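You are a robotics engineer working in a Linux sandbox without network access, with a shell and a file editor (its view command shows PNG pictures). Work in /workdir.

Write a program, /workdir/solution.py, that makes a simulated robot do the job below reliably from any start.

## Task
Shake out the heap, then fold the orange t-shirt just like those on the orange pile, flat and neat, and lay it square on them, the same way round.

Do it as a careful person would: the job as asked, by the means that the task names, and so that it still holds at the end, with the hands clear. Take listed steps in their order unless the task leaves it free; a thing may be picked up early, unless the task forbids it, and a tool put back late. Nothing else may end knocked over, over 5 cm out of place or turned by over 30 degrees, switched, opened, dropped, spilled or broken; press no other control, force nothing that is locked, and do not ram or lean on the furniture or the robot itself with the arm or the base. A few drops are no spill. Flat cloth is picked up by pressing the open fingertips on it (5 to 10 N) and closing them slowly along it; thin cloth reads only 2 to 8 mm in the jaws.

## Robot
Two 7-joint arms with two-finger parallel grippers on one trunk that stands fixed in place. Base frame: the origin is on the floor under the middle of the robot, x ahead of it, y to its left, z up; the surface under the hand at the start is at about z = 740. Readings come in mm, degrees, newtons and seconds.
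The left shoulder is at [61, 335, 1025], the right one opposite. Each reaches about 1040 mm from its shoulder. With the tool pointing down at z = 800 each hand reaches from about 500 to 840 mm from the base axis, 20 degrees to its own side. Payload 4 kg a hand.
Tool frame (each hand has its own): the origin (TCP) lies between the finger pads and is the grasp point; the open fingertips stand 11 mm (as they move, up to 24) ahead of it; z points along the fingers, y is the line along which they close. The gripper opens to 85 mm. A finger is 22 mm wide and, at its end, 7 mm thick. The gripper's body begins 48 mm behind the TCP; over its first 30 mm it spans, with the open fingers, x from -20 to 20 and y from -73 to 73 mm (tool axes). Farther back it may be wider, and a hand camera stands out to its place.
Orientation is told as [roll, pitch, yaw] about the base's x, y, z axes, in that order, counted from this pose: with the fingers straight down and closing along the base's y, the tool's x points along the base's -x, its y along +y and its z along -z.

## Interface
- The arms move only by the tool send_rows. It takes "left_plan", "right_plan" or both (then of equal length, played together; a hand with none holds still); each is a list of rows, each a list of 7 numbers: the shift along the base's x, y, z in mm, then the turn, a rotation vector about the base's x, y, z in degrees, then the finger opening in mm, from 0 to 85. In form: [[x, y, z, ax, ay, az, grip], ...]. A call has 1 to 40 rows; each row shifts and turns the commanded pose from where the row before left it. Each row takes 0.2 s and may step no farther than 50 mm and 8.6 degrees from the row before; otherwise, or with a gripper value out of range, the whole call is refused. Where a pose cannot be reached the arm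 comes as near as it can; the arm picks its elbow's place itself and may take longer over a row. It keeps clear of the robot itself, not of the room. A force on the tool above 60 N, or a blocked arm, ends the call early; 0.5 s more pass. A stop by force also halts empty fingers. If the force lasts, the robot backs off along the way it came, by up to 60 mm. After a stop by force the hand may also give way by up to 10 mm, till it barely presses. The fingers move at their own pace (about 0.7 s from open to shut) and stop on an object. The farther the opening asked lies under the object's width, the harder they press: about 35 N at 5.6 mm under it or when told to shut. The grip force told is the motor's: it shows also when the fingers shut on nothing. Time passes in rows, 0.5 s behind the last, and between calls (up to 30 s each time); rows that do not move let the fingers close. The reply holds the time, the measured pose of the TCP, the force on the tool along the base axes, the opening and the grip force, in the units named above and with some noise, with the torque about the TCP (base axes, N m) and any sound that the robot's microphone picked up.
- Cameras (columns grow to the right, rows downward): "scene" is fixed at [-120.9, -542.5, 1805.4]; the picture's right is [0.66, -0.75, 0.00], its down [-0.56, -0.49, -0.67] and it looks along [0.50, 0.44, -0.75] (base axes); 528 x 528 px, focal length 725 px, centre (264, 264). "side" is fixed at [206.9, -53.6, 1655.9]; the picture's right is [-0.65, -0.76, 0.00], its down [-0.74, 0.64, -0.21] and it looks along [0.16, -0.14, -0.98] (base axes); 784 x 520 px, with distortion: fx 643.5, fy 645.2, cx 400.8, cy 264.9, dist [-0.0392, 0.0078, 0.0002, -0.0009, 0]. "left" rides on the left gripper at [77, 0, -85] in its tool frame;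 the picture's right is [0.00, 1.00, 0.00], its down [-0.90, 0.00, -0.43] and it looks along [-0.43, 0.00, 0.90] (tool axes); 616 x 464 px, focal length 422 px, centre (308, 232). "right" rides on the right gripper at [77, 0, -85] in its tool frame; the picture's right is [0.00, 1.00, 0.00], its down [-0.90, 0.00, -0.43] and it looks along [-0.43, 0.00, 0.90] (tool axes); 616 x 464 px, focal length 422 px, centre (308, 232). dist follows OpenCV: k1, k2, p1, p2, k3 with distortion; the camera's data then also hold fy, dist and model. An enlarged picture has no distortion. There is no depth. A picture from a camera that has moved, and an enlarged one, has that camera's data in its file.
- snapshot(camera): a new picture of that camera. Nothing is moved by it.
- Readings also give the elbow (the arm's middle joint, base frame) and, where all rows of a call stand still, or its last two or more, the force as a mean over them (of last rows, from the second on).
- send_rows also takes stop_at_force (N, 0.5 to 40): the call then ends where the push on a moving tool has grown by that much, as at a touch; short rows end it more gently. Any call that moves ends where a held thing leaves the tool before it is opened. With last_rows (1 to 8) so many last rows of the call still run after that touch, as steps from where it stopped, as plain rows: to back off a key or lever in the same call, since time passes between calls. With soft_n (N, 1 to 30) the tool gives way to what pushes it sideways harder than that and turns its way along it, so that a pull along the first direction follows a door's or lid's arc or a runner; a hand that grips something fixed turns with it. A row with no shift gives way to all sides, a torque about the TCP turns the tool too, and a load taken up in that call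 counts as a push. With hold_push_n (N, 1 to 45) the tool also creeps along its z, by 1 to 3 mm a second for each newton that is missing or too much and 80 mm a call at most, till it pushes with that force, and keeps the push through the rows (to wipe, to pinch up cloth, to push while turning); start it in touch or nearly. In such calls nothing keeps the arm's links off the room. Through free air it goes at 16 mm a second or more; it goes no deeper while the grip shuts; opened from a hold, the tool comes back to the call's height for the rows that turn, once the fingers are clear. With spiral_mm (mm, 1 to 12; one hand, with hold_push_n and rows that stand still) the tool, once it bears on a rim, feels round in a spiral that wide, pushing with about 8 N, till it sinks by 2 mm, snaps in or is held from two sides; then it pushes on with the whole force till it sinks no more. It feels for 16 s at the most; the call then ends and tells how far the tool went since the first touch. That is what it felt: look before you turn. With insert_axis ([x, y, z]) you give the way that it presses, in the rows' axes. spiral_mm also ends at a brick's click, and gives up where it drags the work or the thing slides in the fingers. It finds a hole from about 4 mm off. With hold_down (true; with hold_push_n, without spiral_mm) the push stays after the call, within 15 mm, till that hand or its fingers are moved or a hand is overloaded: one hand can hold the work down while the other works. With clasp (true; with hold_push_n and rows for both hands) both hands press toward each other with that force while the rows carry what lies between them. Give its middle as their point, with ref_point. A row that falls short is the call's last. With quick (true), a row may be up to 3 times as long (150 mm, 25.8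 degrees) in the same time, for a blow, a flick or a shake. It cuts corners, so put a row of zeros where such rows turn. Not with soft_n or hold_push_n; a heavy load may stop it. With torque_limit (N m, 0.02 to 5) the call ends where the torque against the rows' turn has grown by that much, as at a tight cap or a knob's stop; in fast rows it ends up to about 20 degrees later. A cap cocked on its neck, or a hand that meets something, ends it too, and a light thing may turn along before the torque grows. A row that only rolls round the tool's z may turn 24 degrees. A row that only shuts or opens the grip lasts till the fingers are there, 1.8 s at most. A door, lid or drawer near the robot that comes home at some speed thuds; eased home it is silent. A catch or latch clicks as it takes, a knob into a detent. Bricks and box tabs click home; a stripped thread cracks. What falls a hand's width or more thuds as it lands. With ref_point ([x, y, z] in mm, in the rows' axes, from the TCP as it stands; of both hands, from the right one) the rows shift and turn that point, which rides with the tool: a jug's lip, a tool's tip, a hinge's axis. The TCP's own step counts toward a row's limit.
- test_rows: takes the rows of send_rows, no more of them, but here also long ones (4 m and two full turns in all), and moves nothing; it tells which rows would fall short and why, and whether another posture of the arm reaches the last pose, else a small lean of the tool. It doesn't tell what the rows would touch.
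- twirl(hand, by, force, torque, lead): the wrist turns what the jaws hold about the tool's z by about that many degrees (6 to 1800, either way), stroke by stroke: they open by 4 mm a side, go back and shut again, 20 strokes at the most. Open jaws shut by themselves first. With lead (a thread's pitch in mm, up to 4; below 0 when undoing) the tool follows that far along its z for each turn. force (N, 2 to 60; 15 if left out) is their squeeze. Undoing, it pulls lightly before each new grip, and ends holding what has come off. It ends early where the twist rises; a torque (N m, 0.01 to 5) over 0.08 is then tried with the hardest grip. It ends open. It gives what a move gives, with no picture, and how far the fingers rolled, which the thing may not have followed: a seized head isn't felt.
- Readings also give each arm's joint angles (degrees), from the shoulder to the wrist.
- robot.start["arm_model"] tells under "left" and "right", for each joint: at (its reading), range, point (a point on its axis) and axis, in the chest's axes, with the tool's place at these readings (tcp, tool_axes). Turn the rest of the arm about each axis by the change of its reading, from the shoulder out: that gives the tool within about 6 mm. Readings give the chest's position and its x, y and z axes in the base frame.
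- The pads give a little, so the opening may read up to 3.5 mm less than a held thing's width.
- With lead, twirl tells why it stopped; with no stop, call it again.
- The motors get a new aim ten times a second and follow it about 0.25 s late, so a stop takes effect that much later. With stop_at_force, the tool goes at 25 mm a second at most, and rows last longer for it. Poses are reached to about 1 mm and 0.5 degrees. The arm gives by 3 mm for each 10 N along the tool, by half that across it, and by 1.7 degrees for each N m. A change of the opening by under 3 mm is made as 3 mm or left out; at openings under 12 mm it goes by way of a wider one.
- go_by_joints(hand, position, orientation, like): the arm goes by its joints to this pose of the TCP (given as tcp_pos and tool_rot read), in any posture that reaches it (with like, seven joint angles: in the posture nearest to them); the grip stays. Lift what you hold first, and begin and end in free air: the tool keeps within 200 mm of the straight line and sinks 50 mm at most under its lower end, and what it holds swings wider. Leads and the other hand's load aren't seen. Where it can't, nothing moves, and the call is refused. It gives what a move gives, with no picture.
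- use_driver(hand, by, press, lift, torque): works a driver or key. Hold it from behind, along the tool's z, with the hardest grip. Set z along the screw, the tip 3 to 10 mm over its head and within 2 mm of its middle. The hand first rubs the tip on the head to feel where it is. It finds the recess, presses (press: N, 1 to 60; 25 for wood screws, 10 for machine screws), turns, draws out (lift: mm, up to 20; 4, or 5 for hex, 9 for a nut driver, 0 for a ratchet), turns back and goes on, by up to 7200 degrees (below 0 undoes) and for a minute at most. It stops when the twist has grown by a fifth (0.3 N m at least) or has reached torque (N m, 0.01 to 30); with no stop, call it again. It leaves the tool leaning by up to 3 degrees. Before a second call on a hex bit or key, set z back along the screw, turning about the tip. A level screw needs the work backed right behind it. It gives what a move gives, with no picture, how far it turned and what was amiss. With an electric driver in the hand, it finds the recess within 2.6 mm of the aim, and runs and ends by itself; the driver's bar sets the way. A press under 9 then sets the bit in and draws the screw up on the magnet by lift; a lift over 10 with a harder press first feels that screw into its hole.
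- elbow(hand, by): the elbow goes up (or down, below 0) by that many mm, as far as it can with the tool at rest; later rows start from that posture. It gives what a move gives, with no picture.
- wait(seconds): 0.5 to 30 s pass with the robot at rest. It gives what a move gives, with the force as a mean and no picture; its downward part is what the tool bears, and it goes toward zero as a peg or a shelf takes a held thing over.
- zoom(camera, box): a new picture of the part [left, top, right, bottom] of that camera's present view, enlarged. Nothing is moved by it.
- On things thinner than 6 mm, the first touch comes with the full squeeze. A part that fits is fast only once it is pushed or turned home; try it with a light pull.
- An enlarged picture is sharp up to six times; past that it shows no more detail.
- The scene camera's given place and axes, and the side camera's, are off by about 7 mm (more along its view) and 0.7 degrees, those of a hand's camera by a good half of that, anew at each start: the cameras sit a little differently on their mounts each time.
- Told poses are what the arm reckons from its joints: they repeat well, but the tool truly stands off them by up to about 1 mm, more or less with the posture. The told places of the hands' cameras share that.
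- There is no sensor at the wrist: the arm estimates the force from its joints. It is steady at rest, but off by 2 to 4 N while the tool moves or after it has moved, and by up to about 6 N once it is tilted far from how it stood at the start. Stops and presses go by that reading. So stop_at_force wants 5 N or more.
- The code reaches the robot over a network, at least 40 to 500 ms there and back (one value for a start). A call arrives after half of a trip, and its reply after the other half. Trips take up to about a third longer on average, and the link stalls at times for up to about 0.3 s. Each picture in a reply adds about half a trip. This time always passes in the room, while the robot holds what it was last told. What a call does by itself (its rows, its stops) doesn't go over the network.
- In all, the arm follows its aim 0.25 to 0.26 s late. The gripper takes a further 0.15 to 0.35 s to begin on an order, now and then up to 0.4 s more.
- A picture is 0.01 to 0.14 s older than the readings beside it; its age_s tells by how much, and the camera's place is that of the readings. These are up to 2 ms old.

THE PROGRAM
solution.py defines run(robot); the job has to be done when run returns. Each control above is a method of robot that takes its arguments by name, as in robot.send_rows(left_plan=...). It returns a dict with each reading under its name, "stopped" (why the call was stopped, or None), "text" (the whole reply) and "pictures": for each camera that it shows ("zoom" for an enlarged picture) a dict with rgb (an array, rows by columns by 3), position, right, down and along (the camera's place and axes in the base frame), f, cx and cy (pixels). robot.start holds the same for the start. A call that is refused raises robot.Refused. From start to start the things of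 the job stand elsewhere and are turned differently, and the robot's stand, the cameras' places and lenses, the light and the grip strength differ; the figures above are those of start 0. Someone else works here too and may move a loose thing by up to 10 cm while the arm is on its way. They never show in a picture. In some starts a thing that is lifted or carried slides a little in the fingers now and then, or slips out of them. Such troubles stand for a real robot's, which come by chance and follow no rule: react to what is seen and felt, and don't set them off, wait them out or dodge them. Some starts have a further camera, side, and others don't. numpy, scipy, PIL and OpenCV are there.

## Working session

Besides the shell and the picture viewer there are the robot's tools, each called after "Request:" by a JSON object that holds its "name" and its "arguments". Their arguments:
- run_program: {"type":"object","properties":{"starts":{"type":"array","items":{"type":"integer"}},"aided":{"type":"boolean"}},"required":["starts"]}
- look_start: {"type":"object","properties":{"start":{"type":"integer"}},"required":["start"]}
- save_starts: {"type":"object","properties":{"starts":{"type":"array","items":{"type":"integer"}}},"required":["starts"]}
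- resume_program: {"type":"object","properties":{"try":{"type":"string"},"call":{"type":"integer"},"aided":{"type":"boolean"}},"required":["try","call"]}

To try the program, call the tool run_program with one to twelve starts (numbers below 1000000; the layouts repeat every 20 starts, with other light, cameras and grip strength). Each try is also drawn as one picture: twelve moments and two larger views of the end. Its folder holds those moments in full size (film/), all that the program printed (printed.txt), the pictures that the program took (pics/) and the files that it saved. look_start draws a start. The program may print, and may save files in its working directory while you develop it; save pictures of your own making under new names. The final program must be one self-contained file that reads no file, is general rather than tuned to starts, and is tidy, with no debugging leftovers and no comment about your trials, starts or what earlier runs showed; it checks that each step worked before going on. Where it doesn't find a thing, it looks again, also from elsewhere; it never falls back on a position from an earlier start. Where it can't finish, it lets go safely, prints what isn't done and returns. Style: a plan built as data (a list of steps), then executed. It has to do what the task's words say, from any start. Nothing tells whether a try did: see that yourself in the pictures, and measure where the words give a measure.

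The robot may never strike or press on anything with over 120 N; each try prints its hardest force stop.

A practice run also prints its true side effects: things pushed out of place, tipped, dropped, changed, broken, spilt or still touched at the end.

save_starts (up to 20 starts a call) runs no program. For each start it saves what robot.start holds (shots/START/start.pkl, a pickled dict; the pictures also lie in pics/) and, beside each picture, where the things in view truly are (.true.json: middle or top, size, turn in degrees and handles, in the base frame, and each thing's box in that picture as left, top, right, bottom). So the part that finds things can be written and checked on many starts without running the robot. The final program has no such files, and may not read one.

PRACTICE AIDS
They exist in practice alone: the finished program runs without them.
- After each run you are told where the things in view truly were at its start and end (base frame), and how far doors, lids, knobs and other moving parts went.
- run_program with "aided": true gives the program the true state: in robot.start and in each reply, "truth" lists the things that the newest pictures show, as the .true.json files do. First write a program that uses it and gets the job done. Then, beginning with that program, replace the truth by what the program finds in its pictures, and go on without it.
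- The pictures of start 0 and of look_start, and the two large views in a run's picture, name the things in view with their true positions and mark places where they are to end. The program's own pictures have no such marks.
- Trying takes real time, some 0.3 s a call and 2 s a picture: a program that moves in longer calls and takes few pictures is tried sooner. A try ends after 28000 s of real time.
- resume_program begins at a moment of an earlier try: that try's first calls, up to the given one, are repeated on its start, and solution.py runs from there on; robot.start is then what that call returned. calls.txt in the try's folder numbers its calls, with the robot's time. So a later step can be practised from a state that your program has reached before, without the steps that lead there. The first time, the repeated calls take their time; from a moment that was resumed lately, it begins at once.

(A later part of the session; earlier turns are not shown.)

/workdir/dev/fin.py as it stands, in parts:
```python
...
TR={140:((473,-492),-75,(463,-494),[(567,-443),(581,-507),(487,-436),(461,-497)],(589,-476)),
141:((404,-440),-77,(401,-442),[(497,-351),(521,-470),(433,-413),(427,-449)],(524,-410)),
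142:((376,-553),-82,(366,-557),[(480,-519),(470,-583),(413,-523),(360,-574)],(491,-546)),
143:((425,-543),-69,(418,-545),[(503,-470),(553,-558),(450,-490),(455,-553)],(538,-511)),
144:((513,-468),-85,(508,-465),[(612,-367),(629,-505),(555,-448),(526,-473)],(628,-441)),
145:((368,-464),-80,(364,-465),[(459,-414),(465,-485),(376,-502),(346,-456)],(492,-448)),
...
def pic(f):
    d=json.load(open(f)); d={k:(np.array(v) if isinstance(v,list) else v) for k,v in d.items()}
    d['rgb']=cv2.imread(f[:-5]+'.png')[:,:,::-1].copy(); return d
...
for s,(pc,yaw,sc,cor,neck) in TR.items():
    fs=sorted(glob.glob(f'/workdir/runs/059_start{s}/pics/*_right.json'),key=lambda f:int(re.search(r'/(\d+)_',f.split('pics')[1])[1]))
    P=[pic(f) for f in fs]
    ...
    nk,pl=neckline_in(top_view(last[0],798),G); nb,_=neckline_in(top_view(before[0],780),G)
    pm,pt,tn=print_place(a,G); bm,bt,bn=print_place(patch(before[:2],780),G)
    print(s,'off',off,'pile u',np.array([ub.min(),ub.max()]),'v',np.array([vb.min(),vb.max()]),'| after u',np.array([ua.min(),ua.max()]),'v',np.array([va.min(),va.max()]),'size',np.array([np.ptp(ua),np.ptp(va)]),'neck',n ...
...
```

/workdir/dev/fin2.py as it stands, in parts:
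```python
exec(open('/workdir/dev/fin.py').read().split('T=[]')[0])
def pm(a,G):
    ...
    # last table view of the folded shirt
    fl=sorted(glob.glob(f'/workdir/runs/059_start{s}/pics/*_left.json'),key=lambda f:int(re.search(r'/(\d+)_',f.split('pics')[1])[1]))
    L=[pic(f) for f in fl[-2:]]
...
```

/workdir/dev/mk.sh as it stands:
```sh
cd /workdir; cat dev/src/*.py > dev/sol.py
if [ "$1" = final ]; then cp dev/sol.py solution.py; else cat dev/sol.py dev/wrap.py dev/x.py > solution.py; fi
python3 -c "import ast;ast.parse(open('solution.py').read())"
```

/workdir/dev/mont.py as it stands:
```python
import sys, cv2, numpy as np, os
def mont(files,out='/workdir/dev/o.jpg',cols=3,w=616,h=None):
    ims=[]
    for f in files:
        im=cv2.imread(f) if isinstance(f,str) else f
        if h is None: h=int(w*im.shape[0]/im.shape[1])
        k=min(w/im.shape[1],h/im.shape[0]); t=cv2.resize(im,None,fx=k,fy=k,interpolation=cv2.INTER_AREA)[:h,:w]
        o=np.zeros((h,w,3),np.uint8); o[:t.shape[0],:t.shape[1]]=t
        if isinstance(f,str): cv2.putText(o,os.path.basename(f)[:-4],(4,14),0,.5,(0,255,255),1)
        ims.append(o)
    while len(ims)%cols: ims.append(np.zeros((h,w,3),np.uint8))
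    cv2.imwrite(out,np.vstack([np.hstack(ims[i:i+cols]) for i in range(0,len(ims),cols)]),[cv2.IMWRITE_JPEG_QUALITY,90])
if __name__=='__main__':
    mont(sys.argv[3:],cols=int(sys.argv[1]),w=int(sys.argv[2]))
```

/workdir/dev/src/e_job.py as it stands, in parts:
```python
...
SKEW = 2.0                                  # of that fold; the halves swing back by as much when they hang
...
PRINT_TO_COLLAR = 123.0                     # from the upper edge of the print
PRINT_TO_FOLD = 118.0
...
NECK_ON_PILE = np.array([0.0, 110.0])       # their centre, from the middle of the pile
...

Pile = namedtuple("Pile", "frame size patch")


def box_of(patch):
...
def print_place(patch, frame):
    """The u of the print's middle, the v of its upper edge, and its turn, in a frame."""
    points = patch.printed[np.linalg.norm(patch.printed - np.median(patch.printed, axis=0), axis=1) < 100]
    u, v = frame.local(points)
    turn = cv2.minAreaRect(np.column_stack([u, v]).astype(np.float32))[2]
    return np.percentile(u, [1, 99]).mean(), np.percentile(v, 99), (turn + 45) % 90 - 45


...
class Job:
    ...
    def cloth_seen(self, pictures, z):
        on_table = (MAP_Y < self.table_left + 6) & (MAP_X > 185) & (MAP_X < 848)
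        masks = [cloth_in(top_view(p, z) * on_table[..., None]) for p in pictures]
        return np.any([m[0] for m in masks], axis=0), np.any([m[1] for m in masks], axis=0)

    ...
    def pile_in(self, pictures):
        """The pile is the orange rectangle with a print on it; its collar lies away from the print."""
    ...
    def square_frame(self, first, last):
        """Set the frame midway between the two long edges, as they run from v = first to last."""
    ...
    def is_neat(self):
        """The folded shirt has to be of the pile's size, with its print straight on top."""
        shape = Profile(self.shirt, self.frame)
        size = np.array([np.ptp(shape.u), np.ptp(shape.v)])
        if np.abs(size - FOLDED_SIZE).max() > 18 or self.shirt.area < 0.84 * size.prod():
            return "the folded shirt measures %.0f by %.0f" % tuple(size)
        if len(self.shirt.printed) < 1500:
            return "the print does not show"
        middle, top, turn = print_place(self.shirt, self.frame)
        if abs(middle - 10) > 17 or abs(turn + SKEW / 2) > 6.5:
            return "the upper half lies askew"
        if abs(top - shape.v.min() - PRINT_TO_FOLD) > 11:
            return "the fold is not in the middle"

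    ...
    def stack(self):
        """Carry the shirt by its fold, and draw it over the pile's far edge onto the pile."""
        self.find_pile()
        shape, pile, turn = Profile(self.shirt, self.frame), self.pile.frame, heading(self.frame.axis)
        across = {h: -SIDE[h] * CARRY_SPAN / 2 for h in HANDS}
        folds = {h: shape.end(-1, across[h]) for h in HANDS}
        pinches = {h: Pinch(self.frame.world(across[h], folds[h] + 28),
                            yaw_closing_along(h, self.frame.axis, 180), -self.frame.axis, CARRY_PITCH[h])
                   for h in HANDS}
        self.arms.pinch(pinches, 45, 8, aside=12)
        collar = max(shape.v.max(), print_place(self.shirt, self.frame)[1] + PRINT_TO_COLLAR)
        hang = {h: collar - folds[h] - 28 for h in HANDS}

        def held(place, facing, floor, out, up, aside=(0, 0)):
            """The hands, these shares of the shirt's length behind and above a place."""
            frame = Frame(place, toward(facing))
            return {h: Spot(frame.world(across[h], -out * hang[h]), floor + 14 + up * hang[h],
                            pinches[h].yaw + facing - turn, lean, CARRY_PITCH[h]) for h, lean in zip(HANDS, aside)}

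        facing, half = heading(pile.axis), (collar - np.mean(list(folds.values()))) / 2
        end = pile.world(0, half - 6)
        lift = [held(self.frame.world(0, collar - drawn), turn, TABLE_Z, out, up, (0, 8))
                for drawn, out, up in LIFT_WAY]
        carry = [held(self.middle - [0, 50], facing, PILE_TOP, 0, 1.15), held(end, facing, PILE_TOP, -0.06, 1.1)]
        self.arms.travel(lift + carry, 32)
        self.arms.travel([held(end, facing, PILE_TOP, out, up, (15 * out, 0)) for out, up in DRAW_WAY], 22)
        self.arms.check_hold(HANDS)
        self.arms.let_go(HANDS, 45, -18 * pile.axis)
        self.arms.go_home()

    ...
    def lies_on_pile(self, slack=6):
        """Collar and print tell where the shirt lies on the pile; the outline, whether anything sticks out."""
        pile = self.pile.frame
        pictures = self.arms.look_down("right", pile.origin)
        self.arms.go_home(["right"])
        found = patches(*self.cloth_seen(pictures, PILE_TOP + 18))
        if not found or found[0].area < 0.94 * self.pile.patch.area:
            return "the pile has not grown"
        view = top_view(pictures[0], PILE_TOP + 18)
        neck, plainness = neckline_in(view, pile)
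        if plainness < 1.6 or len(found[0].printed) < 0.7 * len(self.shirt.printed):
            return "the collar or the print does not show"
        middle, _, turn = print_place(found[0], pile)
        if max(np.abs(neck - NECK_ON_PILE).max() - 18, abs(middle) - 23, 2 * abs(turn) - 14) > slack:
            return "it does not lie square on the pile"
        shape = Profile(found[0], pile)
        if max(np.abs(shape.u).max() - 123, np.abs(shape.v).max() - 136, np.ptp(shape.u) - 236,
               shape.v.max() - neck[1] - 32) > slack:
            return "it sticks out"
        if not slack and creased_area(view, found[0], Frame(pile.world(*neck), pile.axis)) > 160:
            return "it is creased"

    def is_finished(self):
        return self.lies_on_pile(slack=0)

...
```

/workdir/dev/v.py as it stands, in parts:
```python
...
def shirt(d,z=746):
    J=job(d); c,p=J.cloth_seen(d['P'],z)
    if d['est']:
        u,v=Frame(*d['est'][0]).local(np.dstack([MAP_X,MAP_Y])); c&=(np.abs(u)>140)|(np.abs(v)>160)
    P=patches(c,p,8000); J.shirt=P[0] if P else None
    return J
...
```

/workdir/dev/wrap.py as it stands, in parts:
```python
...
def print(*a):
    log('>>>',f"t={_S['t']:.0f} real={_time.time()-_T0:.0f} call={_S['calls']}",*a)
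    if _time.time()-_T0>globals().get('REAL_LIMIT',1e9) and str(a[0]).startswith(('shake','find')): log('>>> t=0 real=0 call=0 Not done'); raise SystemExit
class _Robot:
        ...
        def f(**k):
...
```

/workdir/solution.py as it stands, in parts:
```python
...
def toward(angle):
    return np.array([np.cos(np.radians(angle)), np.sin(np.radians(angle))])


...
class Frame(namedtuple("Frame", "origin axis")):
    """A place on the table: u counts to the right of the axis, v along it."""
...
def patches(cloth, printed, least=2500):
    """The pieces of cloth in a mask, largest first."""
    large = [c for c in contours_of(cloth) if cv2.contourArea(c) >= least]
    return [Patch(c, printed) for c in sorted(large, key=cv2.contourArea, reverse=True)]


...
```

View /workdir/dev/o.jpg

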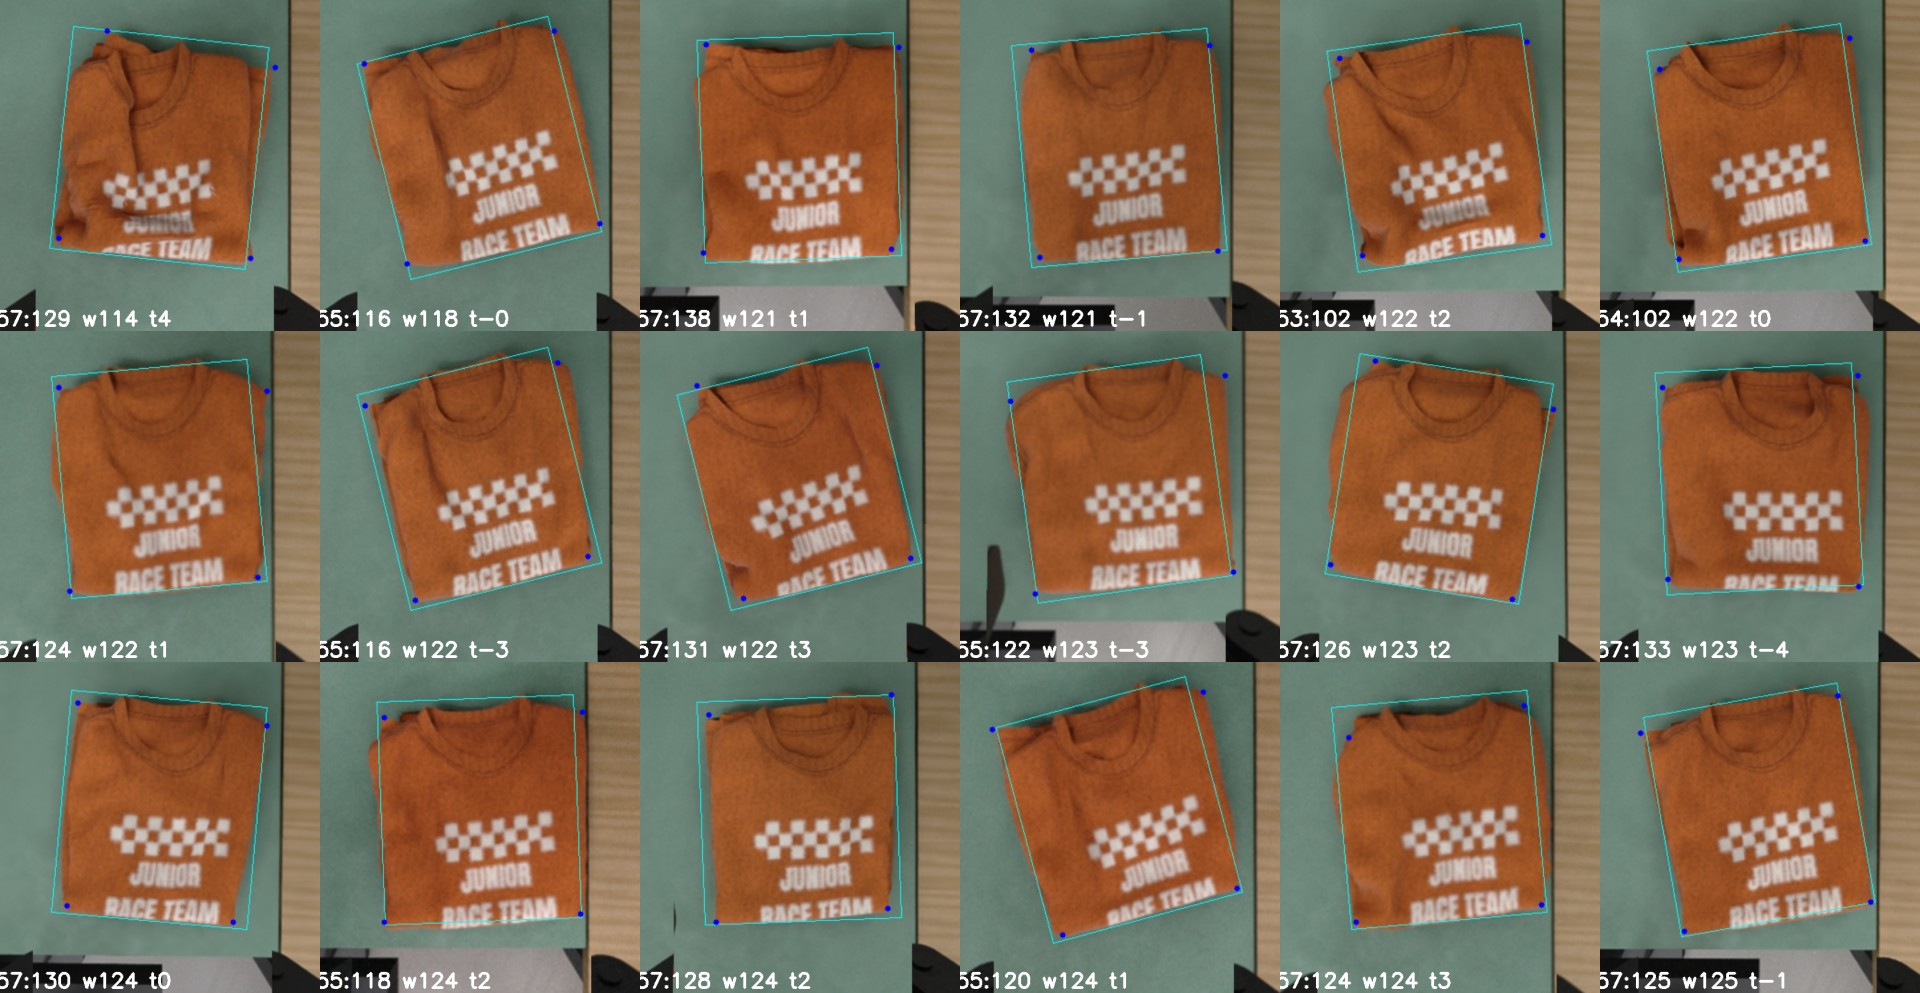

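```bash
cd /workdir && python3 - <<'EOF'
p='dev/src/e_job.py'; s=open(p).read()
def rep(a,b):
    global s
    assert s.count(a)==1,a
    s=s.replace(a,b)
rep('''Pile = namedtuple("Pile", "frame size patch")
''','''Pile = namedtuple("Pile", "frame size patch")
Print = namedtuple("Print", "middle top turn width")
''')
rep('''    """The u of the print's middle, the v of its upper edge, and its turn, in a frame."""''','''    """The u of the print's middle, the v of its upper edge, its turn and its width, in a frame."""''')
rep('''    turn = cv2.minAreaRect(np.column_stack([u, v]).astype(np.float32))[2]
    return np.percentile(u, [1, 99]).mean(), np.percentile(v, 99), (turn + 45) % 90 - 45
''','''    turn = (cv2.minAreaRect(np.column_stack([u, v]).astype(np.float32))[2] + 45) % 90 - 45
    width = np.ptp(np.percentile(toward(turn) @ [u, v], [1, 99]))
    return Print(np.percentile(u, [1, 99]).mean(), np.percentile(v, 99), turn, width)
''')
rep('''        middle, top, turn = print_place(self.shirt, self.frame)
        if abs(middle - 10) > 17 or abs(turn + SKEW / 2) > 6.5:
            return "the upper half lies askew"
        if abs(top - shape.v.min() - PRINT_TO_FOLD) > 11:
''','''        shown = print_place(self.shirt, self.frame)
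        if abs(shown.middle - 10) > 17 or abs(shown.turn + SKEW / 2) > 6.5:
            return "the upper half lies askew"
        if abs(shown.top - shape.v.min() - PRINT_TO_FOLD) > 11:
''')
rep('print_place(self.shirt, self.frame)[1] + PRINT_TO_COLLAR','print_place(self.shirt, self.frame).top + PRINT_TO_COLLAR')
rep('''        middle, _, turn = print_place(found[0], pile)
        if max(np.abs(neck - NECK_ON_PILE).max() - 18, abs(middle) - 23, 2 * abs(turn) - 14) > slack:
''','''        shown = print_place(found[0], pile)
        if max(np.abs(neck - NECK_ON_PILE).max() - 18, abs(shown.middle) - 23, 2 * abs(shown.turn) - 11) > slack:
''')
rep('''            return "it is creased"
''','''            return "it is creased"
        if not slack and shown.width < 0.92 * print_place(self.pile.patch, pile).width:
            return "a pleat runs through the print"
''')
open(p,'w').write(s)
EOF
bash dev/mk.sh final; diff dev/solution_059.py solution.py; awk 'length>120' solution.py | wc -l
cat > dev/fin4.py <<'EOF'
exec(open('/workdir/dev/fin.py').read().split('T=[]')[0])
import types
for s,(pc,yaw,sc,cor,neck) in TR.items():
    key=lambda f:int(re.search(r'/(\d+)_',f.split('pics')[1])[1])
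    P=[pic(f) for f in sorted(glob.glob(f'/workdir/runs/059_start{s}/pics/*_right.json'),key=key)]
    L=[pic(f) for f in sorted(glob.glob(f'/workdir/runs/059_start{s}/pics/*_left.json'),key=key)[-2:]]
    J=Job.__new__(Job); J.table_left=400
    J.pile=J.pile_in(P[-6:-4])
    J.shirt=max(patches(*J.cloth_seen(L,755),8000),key=lambda q:q.centre[1])
    J.frame=Frame(J.shirt.centre,toward(90)); J.square_frame(-90,70)
    J.arms=types.SimpleNamespace(look_down=lambda *a:P[-2:],go_home=lambda *a:None)
    a=patches(*J.cloth_seen(P[-2:],798))[0]
    print(s,J.is_neat(),'|',J.lies_on_pile(),'|',J.is_finished(),'| ratio %.3f'%(print_place(a,J.pile.frame).width/print_place(J.pile.patch,J.pile.frame).width))
EOF
python3 dev/fin4.py
```

```text
634a635
> Print = namedtuple("Print", "middle top turn width")
644c645
<     """The u of the print's middle, the v of its upper edge, and its turn, in a frame."""
---
>     """The u of the print's middle, the v of its upper edge, its turn and its width, in a frame."""
647,648c648,650
<     turn = cv2.minAreaRect(np.column_stack([u, v]).astype(np.float32))[2]
<     return np.percentile(u, [1, 99]).mean(), np.percentile(v, 99), (turn + 45) % 90 - 45
---
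>     turn = (cv2.minAreaRect(np.column_stack([u, v]).astype(np.float32))[2] + 45) % 90 - 45
>     width = np.ptp(np.percentile(toward(turn) @ [u, v], [1, 99]))
>     return Print(np.percentile(u, [1, 99]).mean(), np.percentile(v, 99), turn, width)
1079,1080c1081,1082
<         middle, top, turn = print_place(self.shirt, self.frame)
<         if abs(middle - 10) > 17 or abs(turn + SKEW / 2) > 6.5:
---
>         shown = print_place(self.shirt, self.frame)
>         if abs(shown.middle - 10) > 17 or abs(shown.turn + SKEW / 2) > 6.5:
1082c1084
<         if abs(top - shape.v.min() - PRINT_TO_FOLD) > 11:
---
>         if abs(shown.top - shape.v.min() - PRINT_TO_FOLD) > 11:
1097c1099
<         collar = max(shape.v.max(), print_place(self.shirt, self.frame)[1] + PRINT_TO_COLLAR)
---
>         collar = max(shape.v.max(), print_place(self.shirt, self.frame).top + PRINT_TO_COLLAR)
1139,1140c1141,1142
<         middle, _, turn = print_place(found[0], pile)
<         if max(np.abs(neck - NECK_ON_PILE).max() - 18, abs(middle) - 23, 2 * abs(turn) - 14) > slack:
---
>         shown = print_place(found[0], pile)
>         if max(np.abs(neck - NECK_ON_PILE).max() - 18, abs(shown.middle) - 23, 2 * abs(shown.turn) - 11) > slack:
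1147a1150,1151
>         if not slack and shown.width < 0.92 * print_place(self.pile.patch, pile).width:
>             return "a pleat runs through the print"
0
140 None | None | None | ratio 0.962
141 None | None | None | ratio 0.950
142 None | None | None | ratio 0.954
143 None | None | None | ratio 0.950
144 None | None | it does not lie square on the pile | ratio 0.867
145 None | None | None | ratio 0.976
146 None | None | None | ratio 0.973
147 None | None | it does not lie square on the pile | ratio 0.916
152 None | None | None | ratio 0.933
154 None | None | None | ratio 0.964
156 None | None | None | ratio 0.963
159 None | None | None | ratio 0.972
```

Request:
{"name": "run_program", "arguments": {"starts": [168,169,170,171,173,175,177,178,181,184,187,194]}}

```text
start 168: the program ran to its end; ended at 1121 s after 453 calls; force stops 0; side effects: none; picture: runs/060_start168/film.png
truly, at the start (base frame, mm): orange t-shirt middle [417.0, -16.0, 777.0], its own corners (two of the hem, then the upper outer ends) [[405.0, 52.0, 742.0], [435.0, 8.0, 742.0], [427.0, -127.0, 741.0], [354.0, -2.0, 745.0]], the middle of its top edge [410.0, -50.0, 797.0], 16% lying open; folded orange t-shirt middle [466.0, -461.0, 771.0], turned -88.0 degrees; folded orange t-shirt middle [475.0, -456.0, 750.0], turned -91.0 degrees; door lever middle [872.0, 462.0, 1021.0], turned to -0.0 degrees (shut 0.0, open 40.0)
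truly, at the end (base frame, mm): orange t-shirt middle [458.0, -462.0, 792.0], its own corners (two of the hem, then the upper outer ends) [[565.0, -414.0, 791.0], [570.0, -499.0, 785.0], [509.0, -435.0, 796.0], [462.0, -483.0, 791.0]], the middle of its top edge [579.0, -453.0, 784.0], 29% lying open; folded orange t-shirt middle [466.0, -461.0, 771.0], turned -88.0 degrees; folded orange t-shirt middle [475.0, -456.0, 750.0], turned -91.0 degrees; yellow plug middle [439.0, -849.0, 745.0], turned -90.0 degrees
truly, parts that move: door lever turns from 0 (shut) to 40 (open) degrees: -0 at the start, -0 to -0 on the way, -0 at the end
survey: done
find the shirt: done
shake out: the shoulders do not lie free yet
shake out: the shoulders do not lie free yet
shake out: done
lay flat: done
fold far side: done
fold near side: done
fold in half: done
stack: done
pat flat: it does not lie square on the pile
find the shirt: done
shake out: the shoulders do not lie free yet
shake out: the shoulders do not lie free yet
shake out: the shoulders do not lie free yet
shake out: done
lay flat: done
fold far side: done
fold near side: done
fold in half: done
stack: done
pat flat: done

start 169: the program ran to its end; ended at 6092 s after 2285 calls; force stops 0; side effects: none; picture: runs/060_start169/film.png
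truly, at the start (base frame, mm): orange t-shirt middle [437.0, -140.0, 777.0], its own corners (two of the hem, then the upper outer ends) [[449.0, -208.0, 742.0], [419.0, -163.0, 742.0], [427.0, -29.0, 741.0], [500.0, -154.0, 745.0]], the middle of its top edge [444.0, -106.0, 797.0], 17% lying open; folded orange t-shirt middle [441.0, -547.0, 771.0], turned -96.0 degrees; folded orange t-shirt middle [450.0, -549.0, 750.0], turned -98.0 degrees
truly, at the end (base frame, mm): orange t-shirt middle [438.0, -546.0, 793.0], its own corners (two of the hem, then the upper outer ends) [[542.0, -520.0, 793.0], [542.0, -586.0, 786.0], [458.0, -568.0, 788.0], [416.0, -515.0, 786.0]], the middle of its top edge [563.0, -553.0, 780.0], 27% lying open; folded orange t-shirt middle [441.0, -547.0, 771.0], turned -96.0 degrees; folded orange t-shirt middle [450.0, -549.0, 750.0], turned -98.0 degrees
hirt: done
shake out: the shoulders do not lie free yet
shake out: the shoulders do not lie free yet
shake out: the shoulders do not lie free yet
shake out: the shoulders do not lie free yet
shake out: done
lay flat: it does not lie spread
shake out: done
lay flat: done
fold far side: done
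fold near side: the fold is not straight
shake out: the shoulders do not lie free yet
shake out: the shoulders do not lie free yet
shake out: the shoulders do not lie free yet
shake out: done
lay flat: the hem or the collar is turned under
shake out: done
lay flat: done
fold far side: done
fold near side: the fold is not straight
shake out: the shoulders do not lie free yet
shake out: the shoulders do not lie free yet
shake out: done
lay flat: a sleeve is hidden
shake out: the shoulders do not lie free yet
shake out: the shoulders do not lie free yet
shake out: done
lay flat: done
fold far side: done
fold near side: the fold is not straight
shake out: the shoulders do not lie free yet
shake out: the shoulders do not lie free yet
shake out: the shoulders do not lie free yet
shake out: the shoulders do not lie free yet
shake out: the shoulders do not lie free yet
shake out: done
lay flat: done
fold far side: done
fold near side: done
fold in half: the fingers shut on nothing
find the shirt: done
shake out: the shoulders do not lie free yet
shake out: the shoulders do not lie free yet
shake out: the shoulders do not lie free yet
shake out: done
lay flat: it does not lie spread
shake out: the shoulders do not lie free yet
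shake out: the shoulders do not lie free yet
shake out: done
lay flat: the hem or the collar is turned under
shake out: done
lay flat: done
fold far side: done
fold near side: done
fold in half: the fold is not in the middle
shake out: the shoulders do not lie free yet
shake out: the shoulders do not lie free yet
shake out: the shoulders do not lie free yet
shake out: the shoulders do not lie free yet
shake out: the shoulders do not lie free yet
shake out: the shoulders do not lie free yet
shake out: the shoulders do not lie free yet
shake out: the shoulders do not lie free yet
shake out: done
lay flat: a sleeve is hidden
shake out: done
lay flat: done
fold far side: done
fold near side: done
fold in half: done
stack: it sticks out
find the shirt: done
shake out: the shoulders do not lie free yet
shake out: the shoulders do not lie free yet
shake out: done
lay flat: done
fold far side: done
fold near side: done
fold in half: done
stack: done
pat flat: done

start 170: the program ran to its end; ended at 4994 s after 1797 calls; force stops 0; side effects: none; picture: runs/060_start170/film.png
truly, at the start (base frame, mm): orange t-shirt middle [417.0, -16.0, 777.0], its own corners (two of the hem, then the upper outer ends) [[405.0, 52.0, 742.0], [435.0, 8.0, 742.0], [427.0, -127.0, 741.0], [354.0, -2.0, 745.0]], the middle of its top edge [410.0, -50.0, 797.0], 16% lying open; folded orange t-shirt middle [380.0, -457.0, 771.0], turned -95.0 degrees; folded orange t-shirt middle [389.0, -459.0, 750.0], turned -98.0 degrees
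truly, at the end (base frame, mm): orange t-shirt middle [563.0, -16.0, 747.0], its own corners (two of the hem, then the upper outer ends) [[519.0, -108.0, 742.0], [751.0, -200.0, 747.0], [724.0, 168.0, 757.0], [277.0, 5.0, 747.0]], the middle of its top edge [502.0, 182.0, 742.0], 76% lying open; folded orange t-shirt middle [380.0, -457.0, 771.0], turned -95.0 degrees; folded orange t-shirt middle [389.0, -459.0, 750.0], turned -98.0 degrees; yellow plug middle [439.0, -849.0, 745.0], turned -90.0 degrees
e yet
shake out: the shoulders do not lie free yet
shake out: the shoulders do not lie free yet
shake out: the shoulders do not lie free yet
shake out: the shoulders do not lie free yet
shake out: the shoulders do not lie free yet
shake out: the shoulders do not lie free yet
shake out: the shoulders do not lie free yet
shake out: the shoulders do not lie free yet
shake out: the shoulders do not lie free yet
shake out: the shoulders do not lie free yet
shake out: the shoulders do not lie free yet
shake out: the shoulders do not lie free yet
shake out: the shoulders do not lie free yet
shake out: the shoulders do not lie free yet
shake out: the shoulders do not lie free yet
shake out: the shoulders do not lie free yet
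shake out: the shoulders do not lie free yet
shake out: the shoulders do not lie free yet
shake out: the shoulders do not lie free yet
shake out: the shoulders do not lie free yet
shake out: the shoulders do not lie free yet
shake out: done
lay flat: it does not lie spread
shake out: the shoulders do not lie free yet
shake out: the shoulders do not lie free yet
shake out: the shoulders do not lie free yet
shake out: the shoulders do not lie free yet
shake out: the shoulders do not lie free yet
shake out: the shoulders do not lie free yet
shake out: the shoulders do not lie free yet
shake out: the shoulders do not lie free yet
shake out: done
lay flat: done
fold far side: done
fold near side: done
fold in half: done
stack: done
pat flat: it sticks out
find the shirt: done
shake out: the shoulders do not lie free yet
shake out: the shoulders do not lie free yet
shake out: the shoulders do not lie free yet
shake out: the shoulders do not lie free yet
shake out: the shoulders do not lie free yet
shake out: the shoulders do not lie free yet
shake out: the shoulders do not lie free yet
shake out: the shoulders do not lie free yet
shake out: the shoulders do not lie free yet
shake out: done
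lay flat: a sleeve is hidden
shake out: the shoulders do not lie free yet
shake out: the shoulders do not lie free yet
shake out: the shoulders do not lie free yet
shake out: the shoulders do not lie free yet
shake out: the shoulders do not lie free yet
shake out: the shoulders do not lie free yet
shake out: the shoulders do not lie free yet
shake out: the shoulders do not lie free yet
shake out: the shoulders do not lie free yet
shake out: the shoulders do not lie free yet
Not done: shake out, lay flat, fold far side, fold near side, fold in half, stack, pat flat

start 171: the program ran to its end; ended at 591 s after 224 calls; force stops 0; side effects: none; picture: runs/060_start171/film.png
truly, at the start (base frame, mm): orange t-shirt middle [418.0, -38.0, 775.0], its own corners (two of the hem, then the upper outer ends) [[499.0, -42.0, 742.0], [423.0, -61.0, 741.0], [401.0, 60.0, 741.0], [479.0, -111.0, 743.0]], the middle of its top edge [327.0, 15.0, 741.0], 17% lying open; folded orange t-shirt middle [498.0, -453.0, 771.0], turned -76.0 degrees; folded orange t-shirt middle [508.0, -440.0, 750.0], turned -78.0 degrees
truly, at the end (base frame, mm): orange t-shirt middle [491.0, -457.0, 792.0], its own corners (two of the hem, then the upper outer ends) [[593.0, -381.0, 791.0], [624.0, -483.0, 783.0], [525.0, -484.0, 790.0], [504.0, -491.0, 789.0]], the middle of its top edge [611.0, -417.0, 788.0], 28% lying open; folded orange t-shirt middle [498.0, -453.0, 771.0], turned -76.0 degrees; folded orange t-shirt middle [508.0, -440.0, 750.0], turned -78.0 degrees; yellow plug middle [439.0, -849.0, 745.0], turned -90.0 degrees
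survey: done
find the shirt: done
shake out: the shoulders do not lie free yet
shake out: the shoulders do not lie free yet
shake out: done
lay flat: done
fold far side: done
fold near side: done
fold in half: done
stack: done
pat flat: done

start 173: the program ran to its end; ended at 1208 s after 456 calls; force stops 0; side effects: none; picture: runs/060_start173/film.png
truly, at the start (base frame, mm): orange t-shirt middle [418.0, -38.0, 775.0], its own corners (two of the hem, then the upper outer ends) [[499.0, -42.0, 742.0], [423.0, -61.0, 741.0], [401.0, 60.0, 741.0], [479.0, -111.0, 743.0]], the middle of its top edge [327.0, 15.0, 741.0], 17% lying open; folded orange t-shirt middle [443.0, -455.0, 771.0], turned -86.0 degrees; folded orange t-shirt middle [453.0, -449.0, 750.0], turned -89.0 degrees
truly, at the end (base frame, mm): orange t-shirt middle [442.0, -449.0, 793.0], its own corners (two of the hem, then the upper outer ends) [[548.0, -365.0, 788.0], [567.0, -473.0, 776.0], [468.0, -392.0, 797.0], [461.0, -469.0, 787.0]], the middle of its top edge [562.0, -450.0, 783.0], 28% lying open; folded orange t-shirt middle [443.0, -455.0, 771.0], turned -86.0 degrees; folded orange t-shirt middle [453.0, -449.0, 750.0], turned -89.0 degrees; yellow plug middle [439.0, -849.0, 745.0], turned -90.0 degrees
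survey: done
find the shirt: done
shake out: the shoulders do not lie free yet
shake out: the shoulders do not lie free yet
shake out: done
lay flat: done
fold far side: done
fold near side: done
fold in half: done
stack: done
pat flat: a pleat runs through the print
find the shirt: done
shake out: the shoulders do not lie free yet
shake out: the shoulders do not lie free yet
shake out: the shoulders do not lie free yet
shake out: done
lay flat: done
fold far side: done
fold near side: done
fold in half: done
stack: done
pat flat: done

start 175: the program ran to its end; ended at 1897 s after 742 calls; force stops 0; side effects: none; picture: runs/060_start175/film.png
truly, at the start (base frame, mm): orange t-shirt middle [417.0, -116.0, 777.0], its own corners (two of the hem, then the upper outer ends) [[405.0, -48.0, 742.0], [435.0, -93.0, 742.0], [427.0, -227.0, 741.0], [354.0, -102.0, 745.0]], the middle of its top edge [410.0, -150.0, 797.0], 16% lying open
truly, at the end (base frame, mm): orange t-shirt middle [483.0, -553.0, 792.0], its own corners (two of the hem, then the upper outer ends) [[584.0, -511.0, 791.0], [587.0, -616.0, 785.0], [528.0, -519.0, 794.0], [523.0, -574.0, 787.0]], the middle of its top edge [610.0, -551.0, 782.0], 29% lying open; folded orange t-shirt middle [490.0, -550.0, 771.0], turned -88.0 degrees; folded orange t-shirt middle [499.0, -545.0, 750.0], turned -90.0 degrees
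survey: done
find the shirt: done
shake out: the shoulders do not lie free yet
shake out: the shoulders do not lie free yet
shake out: the shoulders do not lie free yet
shake out: done
lay flat: the hem or the collar is turned under
shake out: done
lay flat: done
fold far side: the fold is not straight
shake out: the shoulders do not lie free yet
shake out: the shoulders do not lie free yet
shake out: the shoulders do not lie free yet
shake out: the shoulders do not lie free yet
shake out: the shoulders do not lie free yet
shake out: the shoulders do not lie free yet
shake out: the shoulders do not lie free yet
shake out: the shoulders do not lie free yet
shake out: done
lay flat: stopped in row 13 (right hand): the held thing left the tool
find the shirt: done
shake out: the shoulders do not lie free yet
shake out: the shoulders do not lie free yet
shake out: done
lay flat: it does not lie spread
shake out: the shoulders do not lie free yet
shake out: the shoulders do not lie free yet
shake out: done
lay flat: done
fold far side: done
fold near side: done
fold in half: done
stack: done
pat flat: done

start 177: the program ran to its end; ended at 863 s after 307 calls; force stops 0; side effects: none; picture: runs/060_start177/film.png
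truly, at the start (base frame, mm): orange t-shirt middle [437.0, -40.0, 777.0], its own corners (two of the hem, then the upper outer ends) [[449.0, -108.0, 742.0], [419.0, -63.0, 742.0], [427.0, 71.0, 741.0], [500.0, -54.0, 745.0]], the middle of its top edge [444.0, -6.0, 797.0], 17% lying open; folded orange t-shirt middle [399.0, -465.0, 771.0], turned -91.0 degrees; folded orange t-shirt middle [408.0, -462.0, 750.0], turned -93.0 degrees
truly, at the end (base frame, mm): orange t-shirt middle [384.0, -465.0, 792.0], its own corners (two of the hem, then the upper outer ends) [[513.0, -437.0, 790.0], [497.0, -525.0, 789.0], [391.0, -426.0, 806.0], [359.0, -404.0, 797.0]], the middle of its top edge [504.0, -467.0, 786.0], 29% lying open; folded orange t-shirt middle [399.0, -465.0, 771.0], turned -91.0 degrees; folded orange t-shirt middle [408.0, -462.0, 750.0], turned -93.0 degrees; yellow plug middle [439.0, -849.0, 745.0], turned -90.0 degrees
survey: done
find the shirt: done
shake out: the shoulders do not lie free yet
shake out: the shoulders do not lie free yet
shake out: done
lay flat: it does not lie spread
shake out: done
lay flat: it does not lie spread
shake out: done
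lay flat: done
fold far side: done
fold near side: done
fold in half: done
stack: done
pat flat: done

start 178: the program ran to its end; ended at 1155 s after 476 calls; force stops 0; side effects: none; picture: runs/060_start178/film.png
truly, at the start (base frame, mm): orange t-shirt middle [418.0, -138.0, 775.0], its own corners (two of the hem, then the upper outer ends) [[499.0, -142.0, 742.0], [423.0, -161.0, 741.0], [401.0, -40.0, 741.0], [479.0, -211.0, 743.0]], the middle of its top edge [327.0, -85.0, 741.0], 17% lying open; folded orange t-shirt middle [367.0, -576.0, 771.0], turned -88.0 degrees; folded orange t-shirt middle [376.0, -571.0, 750.0], turned -91.0 degrees
truly, at the end (base frame, mm): orange t-shirt middle [353.0, -574.0, 793.0], its own corners (two of the hem, then the upper outer ends) [[469.0, -544.0, 789.0], [474.0, -613.0, 787.0], [376.0, -540.0, 801.0], [338.0, -547.0, 788.0]], the middle of its top edge [477.0, -571.0, 785.0], 28% lying open; folded orange t-shirt middle [367.0, -576.0, 771.0], turned -88.0 degrees; folded orange t-shirt middle [376.0, -571.0, 750.0], turned -91.0 degrees
truly, parts that move: door lever turns from 0 (shut) to 40 (open) degrees: -0 at the start, -0 to -0 on the way, -0 at the end
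survey: done
find the shirt: done
shake out: the shoulders do not lie free yet
shake out: the shoulders do not lie free yet
shake out: the shoulders do not lie free yet
shake out: the shoulders do not lie free yet
shake out: the shoulders do not lie free yet
shake out: the shoulders do not lie free yet
shake out: the shoulders do not lie free yet
shake out: the shoulders do not lie free yet
shake out: done
lay flat: the shirt slipped out of the fingers
find the shirt: done
shake out: the shoulders do not lie free yet
shake out: the shoulders do not lie free yet
shake out: done
lay flat: done
fold far side: done
fold near side: done
fold in half: done
stack: done
pat flat: done

start 181: the program ran to its end; ended at 1195 s after 422 calls; force stops 0; side effects: none; picture: runs/060_start181/film.png
truly, at the start (base frame, mm): orange t-shirt middle [417.0, -16.0, 777.0], its own corners (two of the hem, then the upper outer ends) [[405.0, 52.0, 742.0], [435.0, 8.0, 742.0], [427.0, -127.0, 741.0], [354.0, -2.0, 745.0]], the middle of its top edge [410.0, -50.0, 797.0], 16% lying open; folded orange t-shirt middle [404.0, -440.0, 771.0], turned -77.0 degrees; folded orange t-shirt middle [415.0, -427.0, 750.0], turned -80.0 degrees
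truly, at the end (base frame, mm): orange t-shirt middle [399.0, -440.0, 793.0], its own corners (two of the hem, then the upper outer ends) [[505.0, -361.0, 784.0], [516.0, -453.0, 786.0], [431.0, -393.0, 791.0], [399.0, -431.0, 786.0]], the middle of its top edge [521.0, -424.0, 783.0], 29% lying open; folded orange t-shirt middle [404.0, -440.0, 771.0], turned -77.0 degrees; folded orange t-shirt middle [415.0, -427.0, 750.0], turned -80.0 degrees; yellow plug middle [439.0, -849.0, 745.0], turned -90.0 degrees
truly, parts that move: door lever turns from 0 (shut) to 40 (open) degrees: -0 at the start, -0 to -0 on the way, -0 at the end
survey: done
find the shirt: done
shake out: the shoulders do not lie free yet
shake out: the shoulders do not lie free yet
shake out: the shoulders do not lie free yet
shake out: the shoulders do not lie free yet
shake out: the shoulders do not lie free yet
shake out: done
lay flat: a side is turned under
shake out: the shoulders do not lie free yet
shake out: the shoulders do not lie free yet
shake out: done
lay flat: a sleeve is hidden
shake out: done
lay flat: done
fold far side: done
fold near side: done
fold in half: done
stack: done
pat flat: done

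start 184: the program ran to its end; ended at 829 s after 324 calls; force stops 0; side effects: none; picture: runs/060_start184/film.png
truly, at the start (base frame, mm): orange t-shirt middle [436.0, -18.0, 775.0], its own corners (two of the hem, then the upper outer ends) [[355.0, -13.0, 742.0], [431.0, 5.0, 741.0], [453.0, -116.0, 741.0], [375.0, 55.0, 743.0]], the middle of its top edge [527.0, -71.0, 741.0], 17% lying open; folded orange t-shirt middle [513.0, -468.0, 771.0], turned -85.0 degrees; folded orange t-shirt middle [525.0, -459.0, 750.0], turned -87.0 degrees
truly, at the end (base frame, mm): orange t-shirt middle [509.0, -472.0, 792.0], its own corners (two of the hem, then the upper outer ends) [[620.0, -424.0, 786.0], [636.0, -524.0, 786.0], [548.0, -446.0, 791.0], [542.0, -492.0, 787.0]], the middle of its top edge [632.0, -474.0, 782.0], 29% lying open; folded orange t-shirt middle [513.0, -468.0, 771.0], turned -85.0 degrees; folded orange t-shirt middle [525.0, -459.0, 750.0], turned -87.0 degrees; yellow plug middle [439.0, -849.0, 745.0], turned -90.0 degrees
truly, parts that move: door lever turns from 0 (shut) to 40 (open) degrees: -0 at the start, -0 to -0 on the way, -0 at the end
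survey: done
find the shirt: done
shake out: the shoulders do not lie free yet
shake out: the shoulders do not lie free yet
shake out: the shoulders do not lie free yet
shake out: the shoulders do not lie free yet
shake out: the shoulders do not lie free yet
shake out: the shoulders do not lie free yet
shake out: done
lay flat: done
fold far side: done
fold near side: done
fold in half: done
stack: done
pat flat: done

start 187: the program ran to its end; ended at 1513 s after 539 calls; force stops 0; side effects: none; picture: runs/060_start187/film.png
truly, at the start (base frame, mm): orange t-shirt middle [437.0, -40.0, 777.0], its own corners (two of the hem, then the upper outer ends) [[449.0, -108.0, 742.0], [419.0, -63.0, 742.0], [427.0, 71.0, 741.0], [500.0, -54.0, 745.0]], the middle of its top edge [444.0, -6.0, 797.0], 17% lying open; folded orange t-shirt middle [518.0, -438.0, 771.0], turned -102.0 degrees; folded orange t-shirt middle [528.0, -441.0, 750.0], turned -105.0 degrees
truly, at the end (base frame, mm): orange t-shirt middle [517.0, -433.0, 792.0], its own corners (two of the hem, then the upper outer ends) [[649.0, -394.0, 793.0], [618.0, -503.0, 787.0], [542.0, -388.0, 792.0], [555.0, -455.0, 786.0]], the middle of its top edge [637.0, -477.0, 785.0], 29% lying open; folded orange t-shirt middle [518.0, -438.0, 771.0], turned -102.0 degrees; folded orange t-shirt middle [528.0, -441.0, 750.0], turned -105.0 degrees; yellow plug middle [439.0, -849.0, 745.0], turned -90.0 degrees
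survey: done
find the shirt: done
shake out: the shoulders do not lie free yet
shake out: the shoulders do not lie free yet
shake out: done
lay flat: done
fold far side: done
fold near side: done
fold in half: the upper half lies askew
shake out: the shoulders do not lie free yet
shake out: the shoulders do not lie free yet
shake out: the shoulders do not lie free yet
shake out: done
lay flat: the hem or the collar is turned under
shake out: done
lay flat: done
fold far side: done
fold near side: the fold is not straight
shake out: the shoulders do not lie free yet
shake out: the shoulders do not lie free yet
shake out: done
lay flat: done
fold far side: done
fold near side: done
fold in half: done
stack: done
pat flat: done

start 194: the program ran to its end; ended at 1064 s after 410 calls; force stops 0; side effects: none; picture: runs/060_start194/film.png
truly, at the start (base frame, mm): orange t-shirt middle [417.0, -116.0, 777.0], its own corners (two of the hem, then the upper outer ends) [[405.0, -48.0, 742.0], [435.0, -93.0, 742.0], [427.0, -227.0, 741.0], [354.0, -102.0, 745.0]], the middle of its top edge [410.0, -150.0, 797.0], 16% lying open
truly, at the end (base frame, mm): orange t-shirt middle [422.0, -562.0, 793.0], its own corners (two of the hem, then the upper outer ends) [[541.0, -545.0, 796.0], [548.0, -619.0, 780.0], [461.0, -600.0, 786.0], [409.0, -595.0, 789.0]], the middle of its top edge [535.0, -548.0, 797.0], 28% lying open; folded orange t-shirt middle [424.0, -557.0, 771.0], turned -90.0 degrees; folded orange t-shirt middle [433.0, -553.0, 750.0], turned -92.0 degrees
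survey: done
find the shirt: done
shake out: the shoulders do not lie free yet
shake out: the shoulders do not lie free yet
shake out: the shoulders do not lie free yet
shake out: the shoulders do not lie free yet
shake out: the shoulders do not lie free yet
shake out: done
lay flat: a sleeve is hidden
shake out: done
lay flat: a sleeve is hidden
shake out: done
lay flat: a sleeve is hidden
shake out: done
lay flat: done
fold far side: done
fold near side: done
fold in half: done
stack: done
pat flat: done
```

```bash
cd /workdir && cp solution.py dev/solution_060.py && python3 - <<'EOF'
import re
s=open('dev/fin.py').read()
new='''TR={168:((466,-461),-88,(458,-462),[],(579,-453)),
169:((441,-547),-96,(438,-546),[],(563,-553)),
171:((498,-453),-76,(491,-457),[],(611,-417)),
173:((443,-455),-86,(442,-449),[],(562,-450)),
175:((490,-550),-88,(483,-553),[],(610,-551)),
177:((399,-465),-91,(384,-465),[],(504,-467)),
178:((367,-576),-88,(353,-574),[],(477,-571)),
181:((404,-440),-77,(399,-440),[],(521,-424)),
184:((513,-468),-85,(509,-472),[],(632,-474)),
187:((518,-438),-102,(517,-433),[],(637,-477)),
194:((424,-557),-90,(422,-562),[],(535,-548))}
'''
s=s[:s.index('TR={')]+new+s[s.index('def pic'):]
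s=s.replace('059_','060_').replace('pm,pt,tn=print','pm,pt,tn,_=print').replace('bm,bt,bn=print','bm,bt,bn,_=print')
open('dev/fin60.py','w').write(s)
EOF
python3 dev/fin60.py; uniq -c runs/060_start170/printed.txt; echo; for d in runs/060_start*; do echo $d $(grep -c "not lie free" $d/printed.txt) $(grep -v "done$\|not lie free\|^lay flat: \(it\|a s\|the h\)" $d/printed.txt | tr '\n' ';'); done
```

```text
168 off [-0.7 -2.6] pile u [-103.5  104.3] v [-115.9  116. ] | after u [-110.7  112.2] v [-122.1  124.2] size [223.  246.3] neck [  0 106] [-6 86] print 10 -10 2.1 / -7 -10 -0.3 | true centre [ 0.7 -8. ] neck [ -4.1 113.2]
169 off [ 5.5 -0.1] pile u [-106.2  106.2] v [-117.9  117.9] | after u [-109.9  104.6] v [-122.2  134.9] size [214.5 257.1] neck [ -4 120] [ -8 106] print 9 1 3.0 / -6 -11 -0.0 | true centre [-0.7 -3.1] neck [ -6.8 122. ]
171 off [-0.8  5. ] pile u [-104.3  104.1] v [-115.6  115.8] | after u [-103.3  113.2] v [-123.1  124.5] size [216.5 247.7] neck [ -4 104] [-6 86] print 10 -8 2.9 / -6 -10 0.7 | true centre [ 2.2 -7.8] neck [ -7.6 118.4]
173 off [ 8.  -5.9] pile u [-102.8  104.2] v [-115.8  115.6] | after u [-118.9  101.4] v [-115.   130.6] size [220.3 245.5] neck [ 10 110] [-4 86] print 15 -3 3.4 / -6 -11 -1.5 | true centre [-6.1 -0.6] neck [  3.3 119.1]
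175 off [ 2.6 -3.3] pile u [-102.2  101.9] v [-113.8  114. ] | after u [-106.   111.3] v [-119.1  121.8] size [217.3 240.9] neck [ 16 112] [-6 86] print 13 -4 0.7 / -6 -10 0.6 | true centre [ 2.8 -7.1] neck [  5.2 119.9]
177 off [ 4.2 -2.6] pile u [-105.   105.1] v [-116.7  116.8] | after u [-104.3  111.6] v [-131.3  116.9] size [215.9 248.3] neck [ -4 102] [ -8 106] print -5 -14 -4.4 / -7 -11 1.0 | true centre [  0.3 -15. ] neck [  0.2 105. ]
178 off [1.9 4.7] pile u [-103.1  104.4] v [-115.7  116.2] | after u [-104.   108.2] v [-128.   115.4] size [212.2 243.5] neck [  4 102] [-4 86] print -5 -15 -1.5 / -6 -11 -0.4 | true centre [ -2.5 -13.9] neck [ -1.2 110.1]
181 off [-0.7 -5.1] pile u [-102.8  104.8] v [-116.3  116.5] | after u [-109.8  111.6] v [-124.2  121.6] size [221.4 245.8] neck [ 14 112] [-4 86] print 11 -10 -3.0 / -7 -10 -1.3 | true centre [-1.1 -4.9] neck [ 10.7 117.6]
184 off [ 1.5 -0.5] pile u [-102.3  102.6] v [-113.9  114.1] | after u [-104.7  121.6] v [-118.2  125. ] size [226.3 243.2] neck [ 14 114] [ 12 134] print 6 -5 -2.8 / -6 -10 0.2 | true centre [ 3.6 -4.3] neck [ 16.3 118. ]
187 off [ 3.2 -5.5] pile u [-101.9  102. ] v [-113.7  113.7] | after u [-117.1  101.8] v [-117.2  127.4] size [219.  244.6] neck [ 14 116] [-6 86] print 14 -3 -0.1 / -6 -10 -0.3 | true centre [-4.7 -2. ] neck [ 13.4 124.5]
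194 off [ 5.  -1.5] pile u [-104.5  104.5] v [-116.  116.] | after u [-101.5  121.5] v [-118.  127.] size [223. 245.] neck [ 0 98] [ -6 106] print 12 -14 4.2 / -6 -11 0.0 | true centre [ 5. -2.] neck [ -9. 111.]
      1 survey: done
      1 find the shirt: done
     16 shake out: the shoulders do not lie free yet
      1 shake out: done
      1 lay flat: done
      1 fold far side: the fold is not straight
      1 shake out: the shoulders do not lie free yet
      1 shake out: done
      1 lay flat: the hem or the collar is turned under
      1 shake out: done
      1 lay flat: it does not lie spread
     26 shake out: the shoulders do not lie free yet
      1 shake out: done
      1 lay flat: it does not lie spread
      8 shake out: the shoulders do not lie free yet
      1 shake out: done
      1 lay flat: done
      1 fold far side: done
      1 fold near side: done
      1 fold in half: done
      1 stack: done
      1 pat flat: it sticks out
      1 find the shirt: done
      9 shake out: the shoulders do not lie free yet
      1 shake out: done
      1 lay flat: a sleeve is hidden
     10 shake out: the shoulders do not lie free yet
      1 Not done: shake out, lay flat, fold far side, fold near side, fold in half, stack, pat flat

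runs/060_start168 5 pat flat: it does not lie square on the pile;
runs/060_start169 38 fold near side: the fold is not straight;fold near side: the fold is not straight;stack: it does not lie square on the pile;fold near side: the fold is not straight;fold near side: the fold is not straight;fold near side: the fold is not straight;fold in half: the fingers shut on nothing;fold in half: the fold is not in the middle;stack: it sticks out;
runs/060_start170 70 fold far side: the fold is not straight;pat flat: it sticks out;Not done: shake out, lay flat, fold far side, fold near side, fold in half, stack, pat flat;
runs/060_start171 2
runs/060_start173 5 pat flat: a pleat runs through the print;
runs/060_start175 15 fold far side: the fold is not straight;lay flat: stopped in row 13 (right hand): the held thing left the tool;
runs/060_start177 2
runs/060_start178 10 lay flat: the shirt slipped out of the fingers;
runs/060_start181 7
runs/060_start184 6
runs/060_start187 7 fold in half: the upper half lies askew;fold near side: the fold is not straight;
runs/060_start194 5
```

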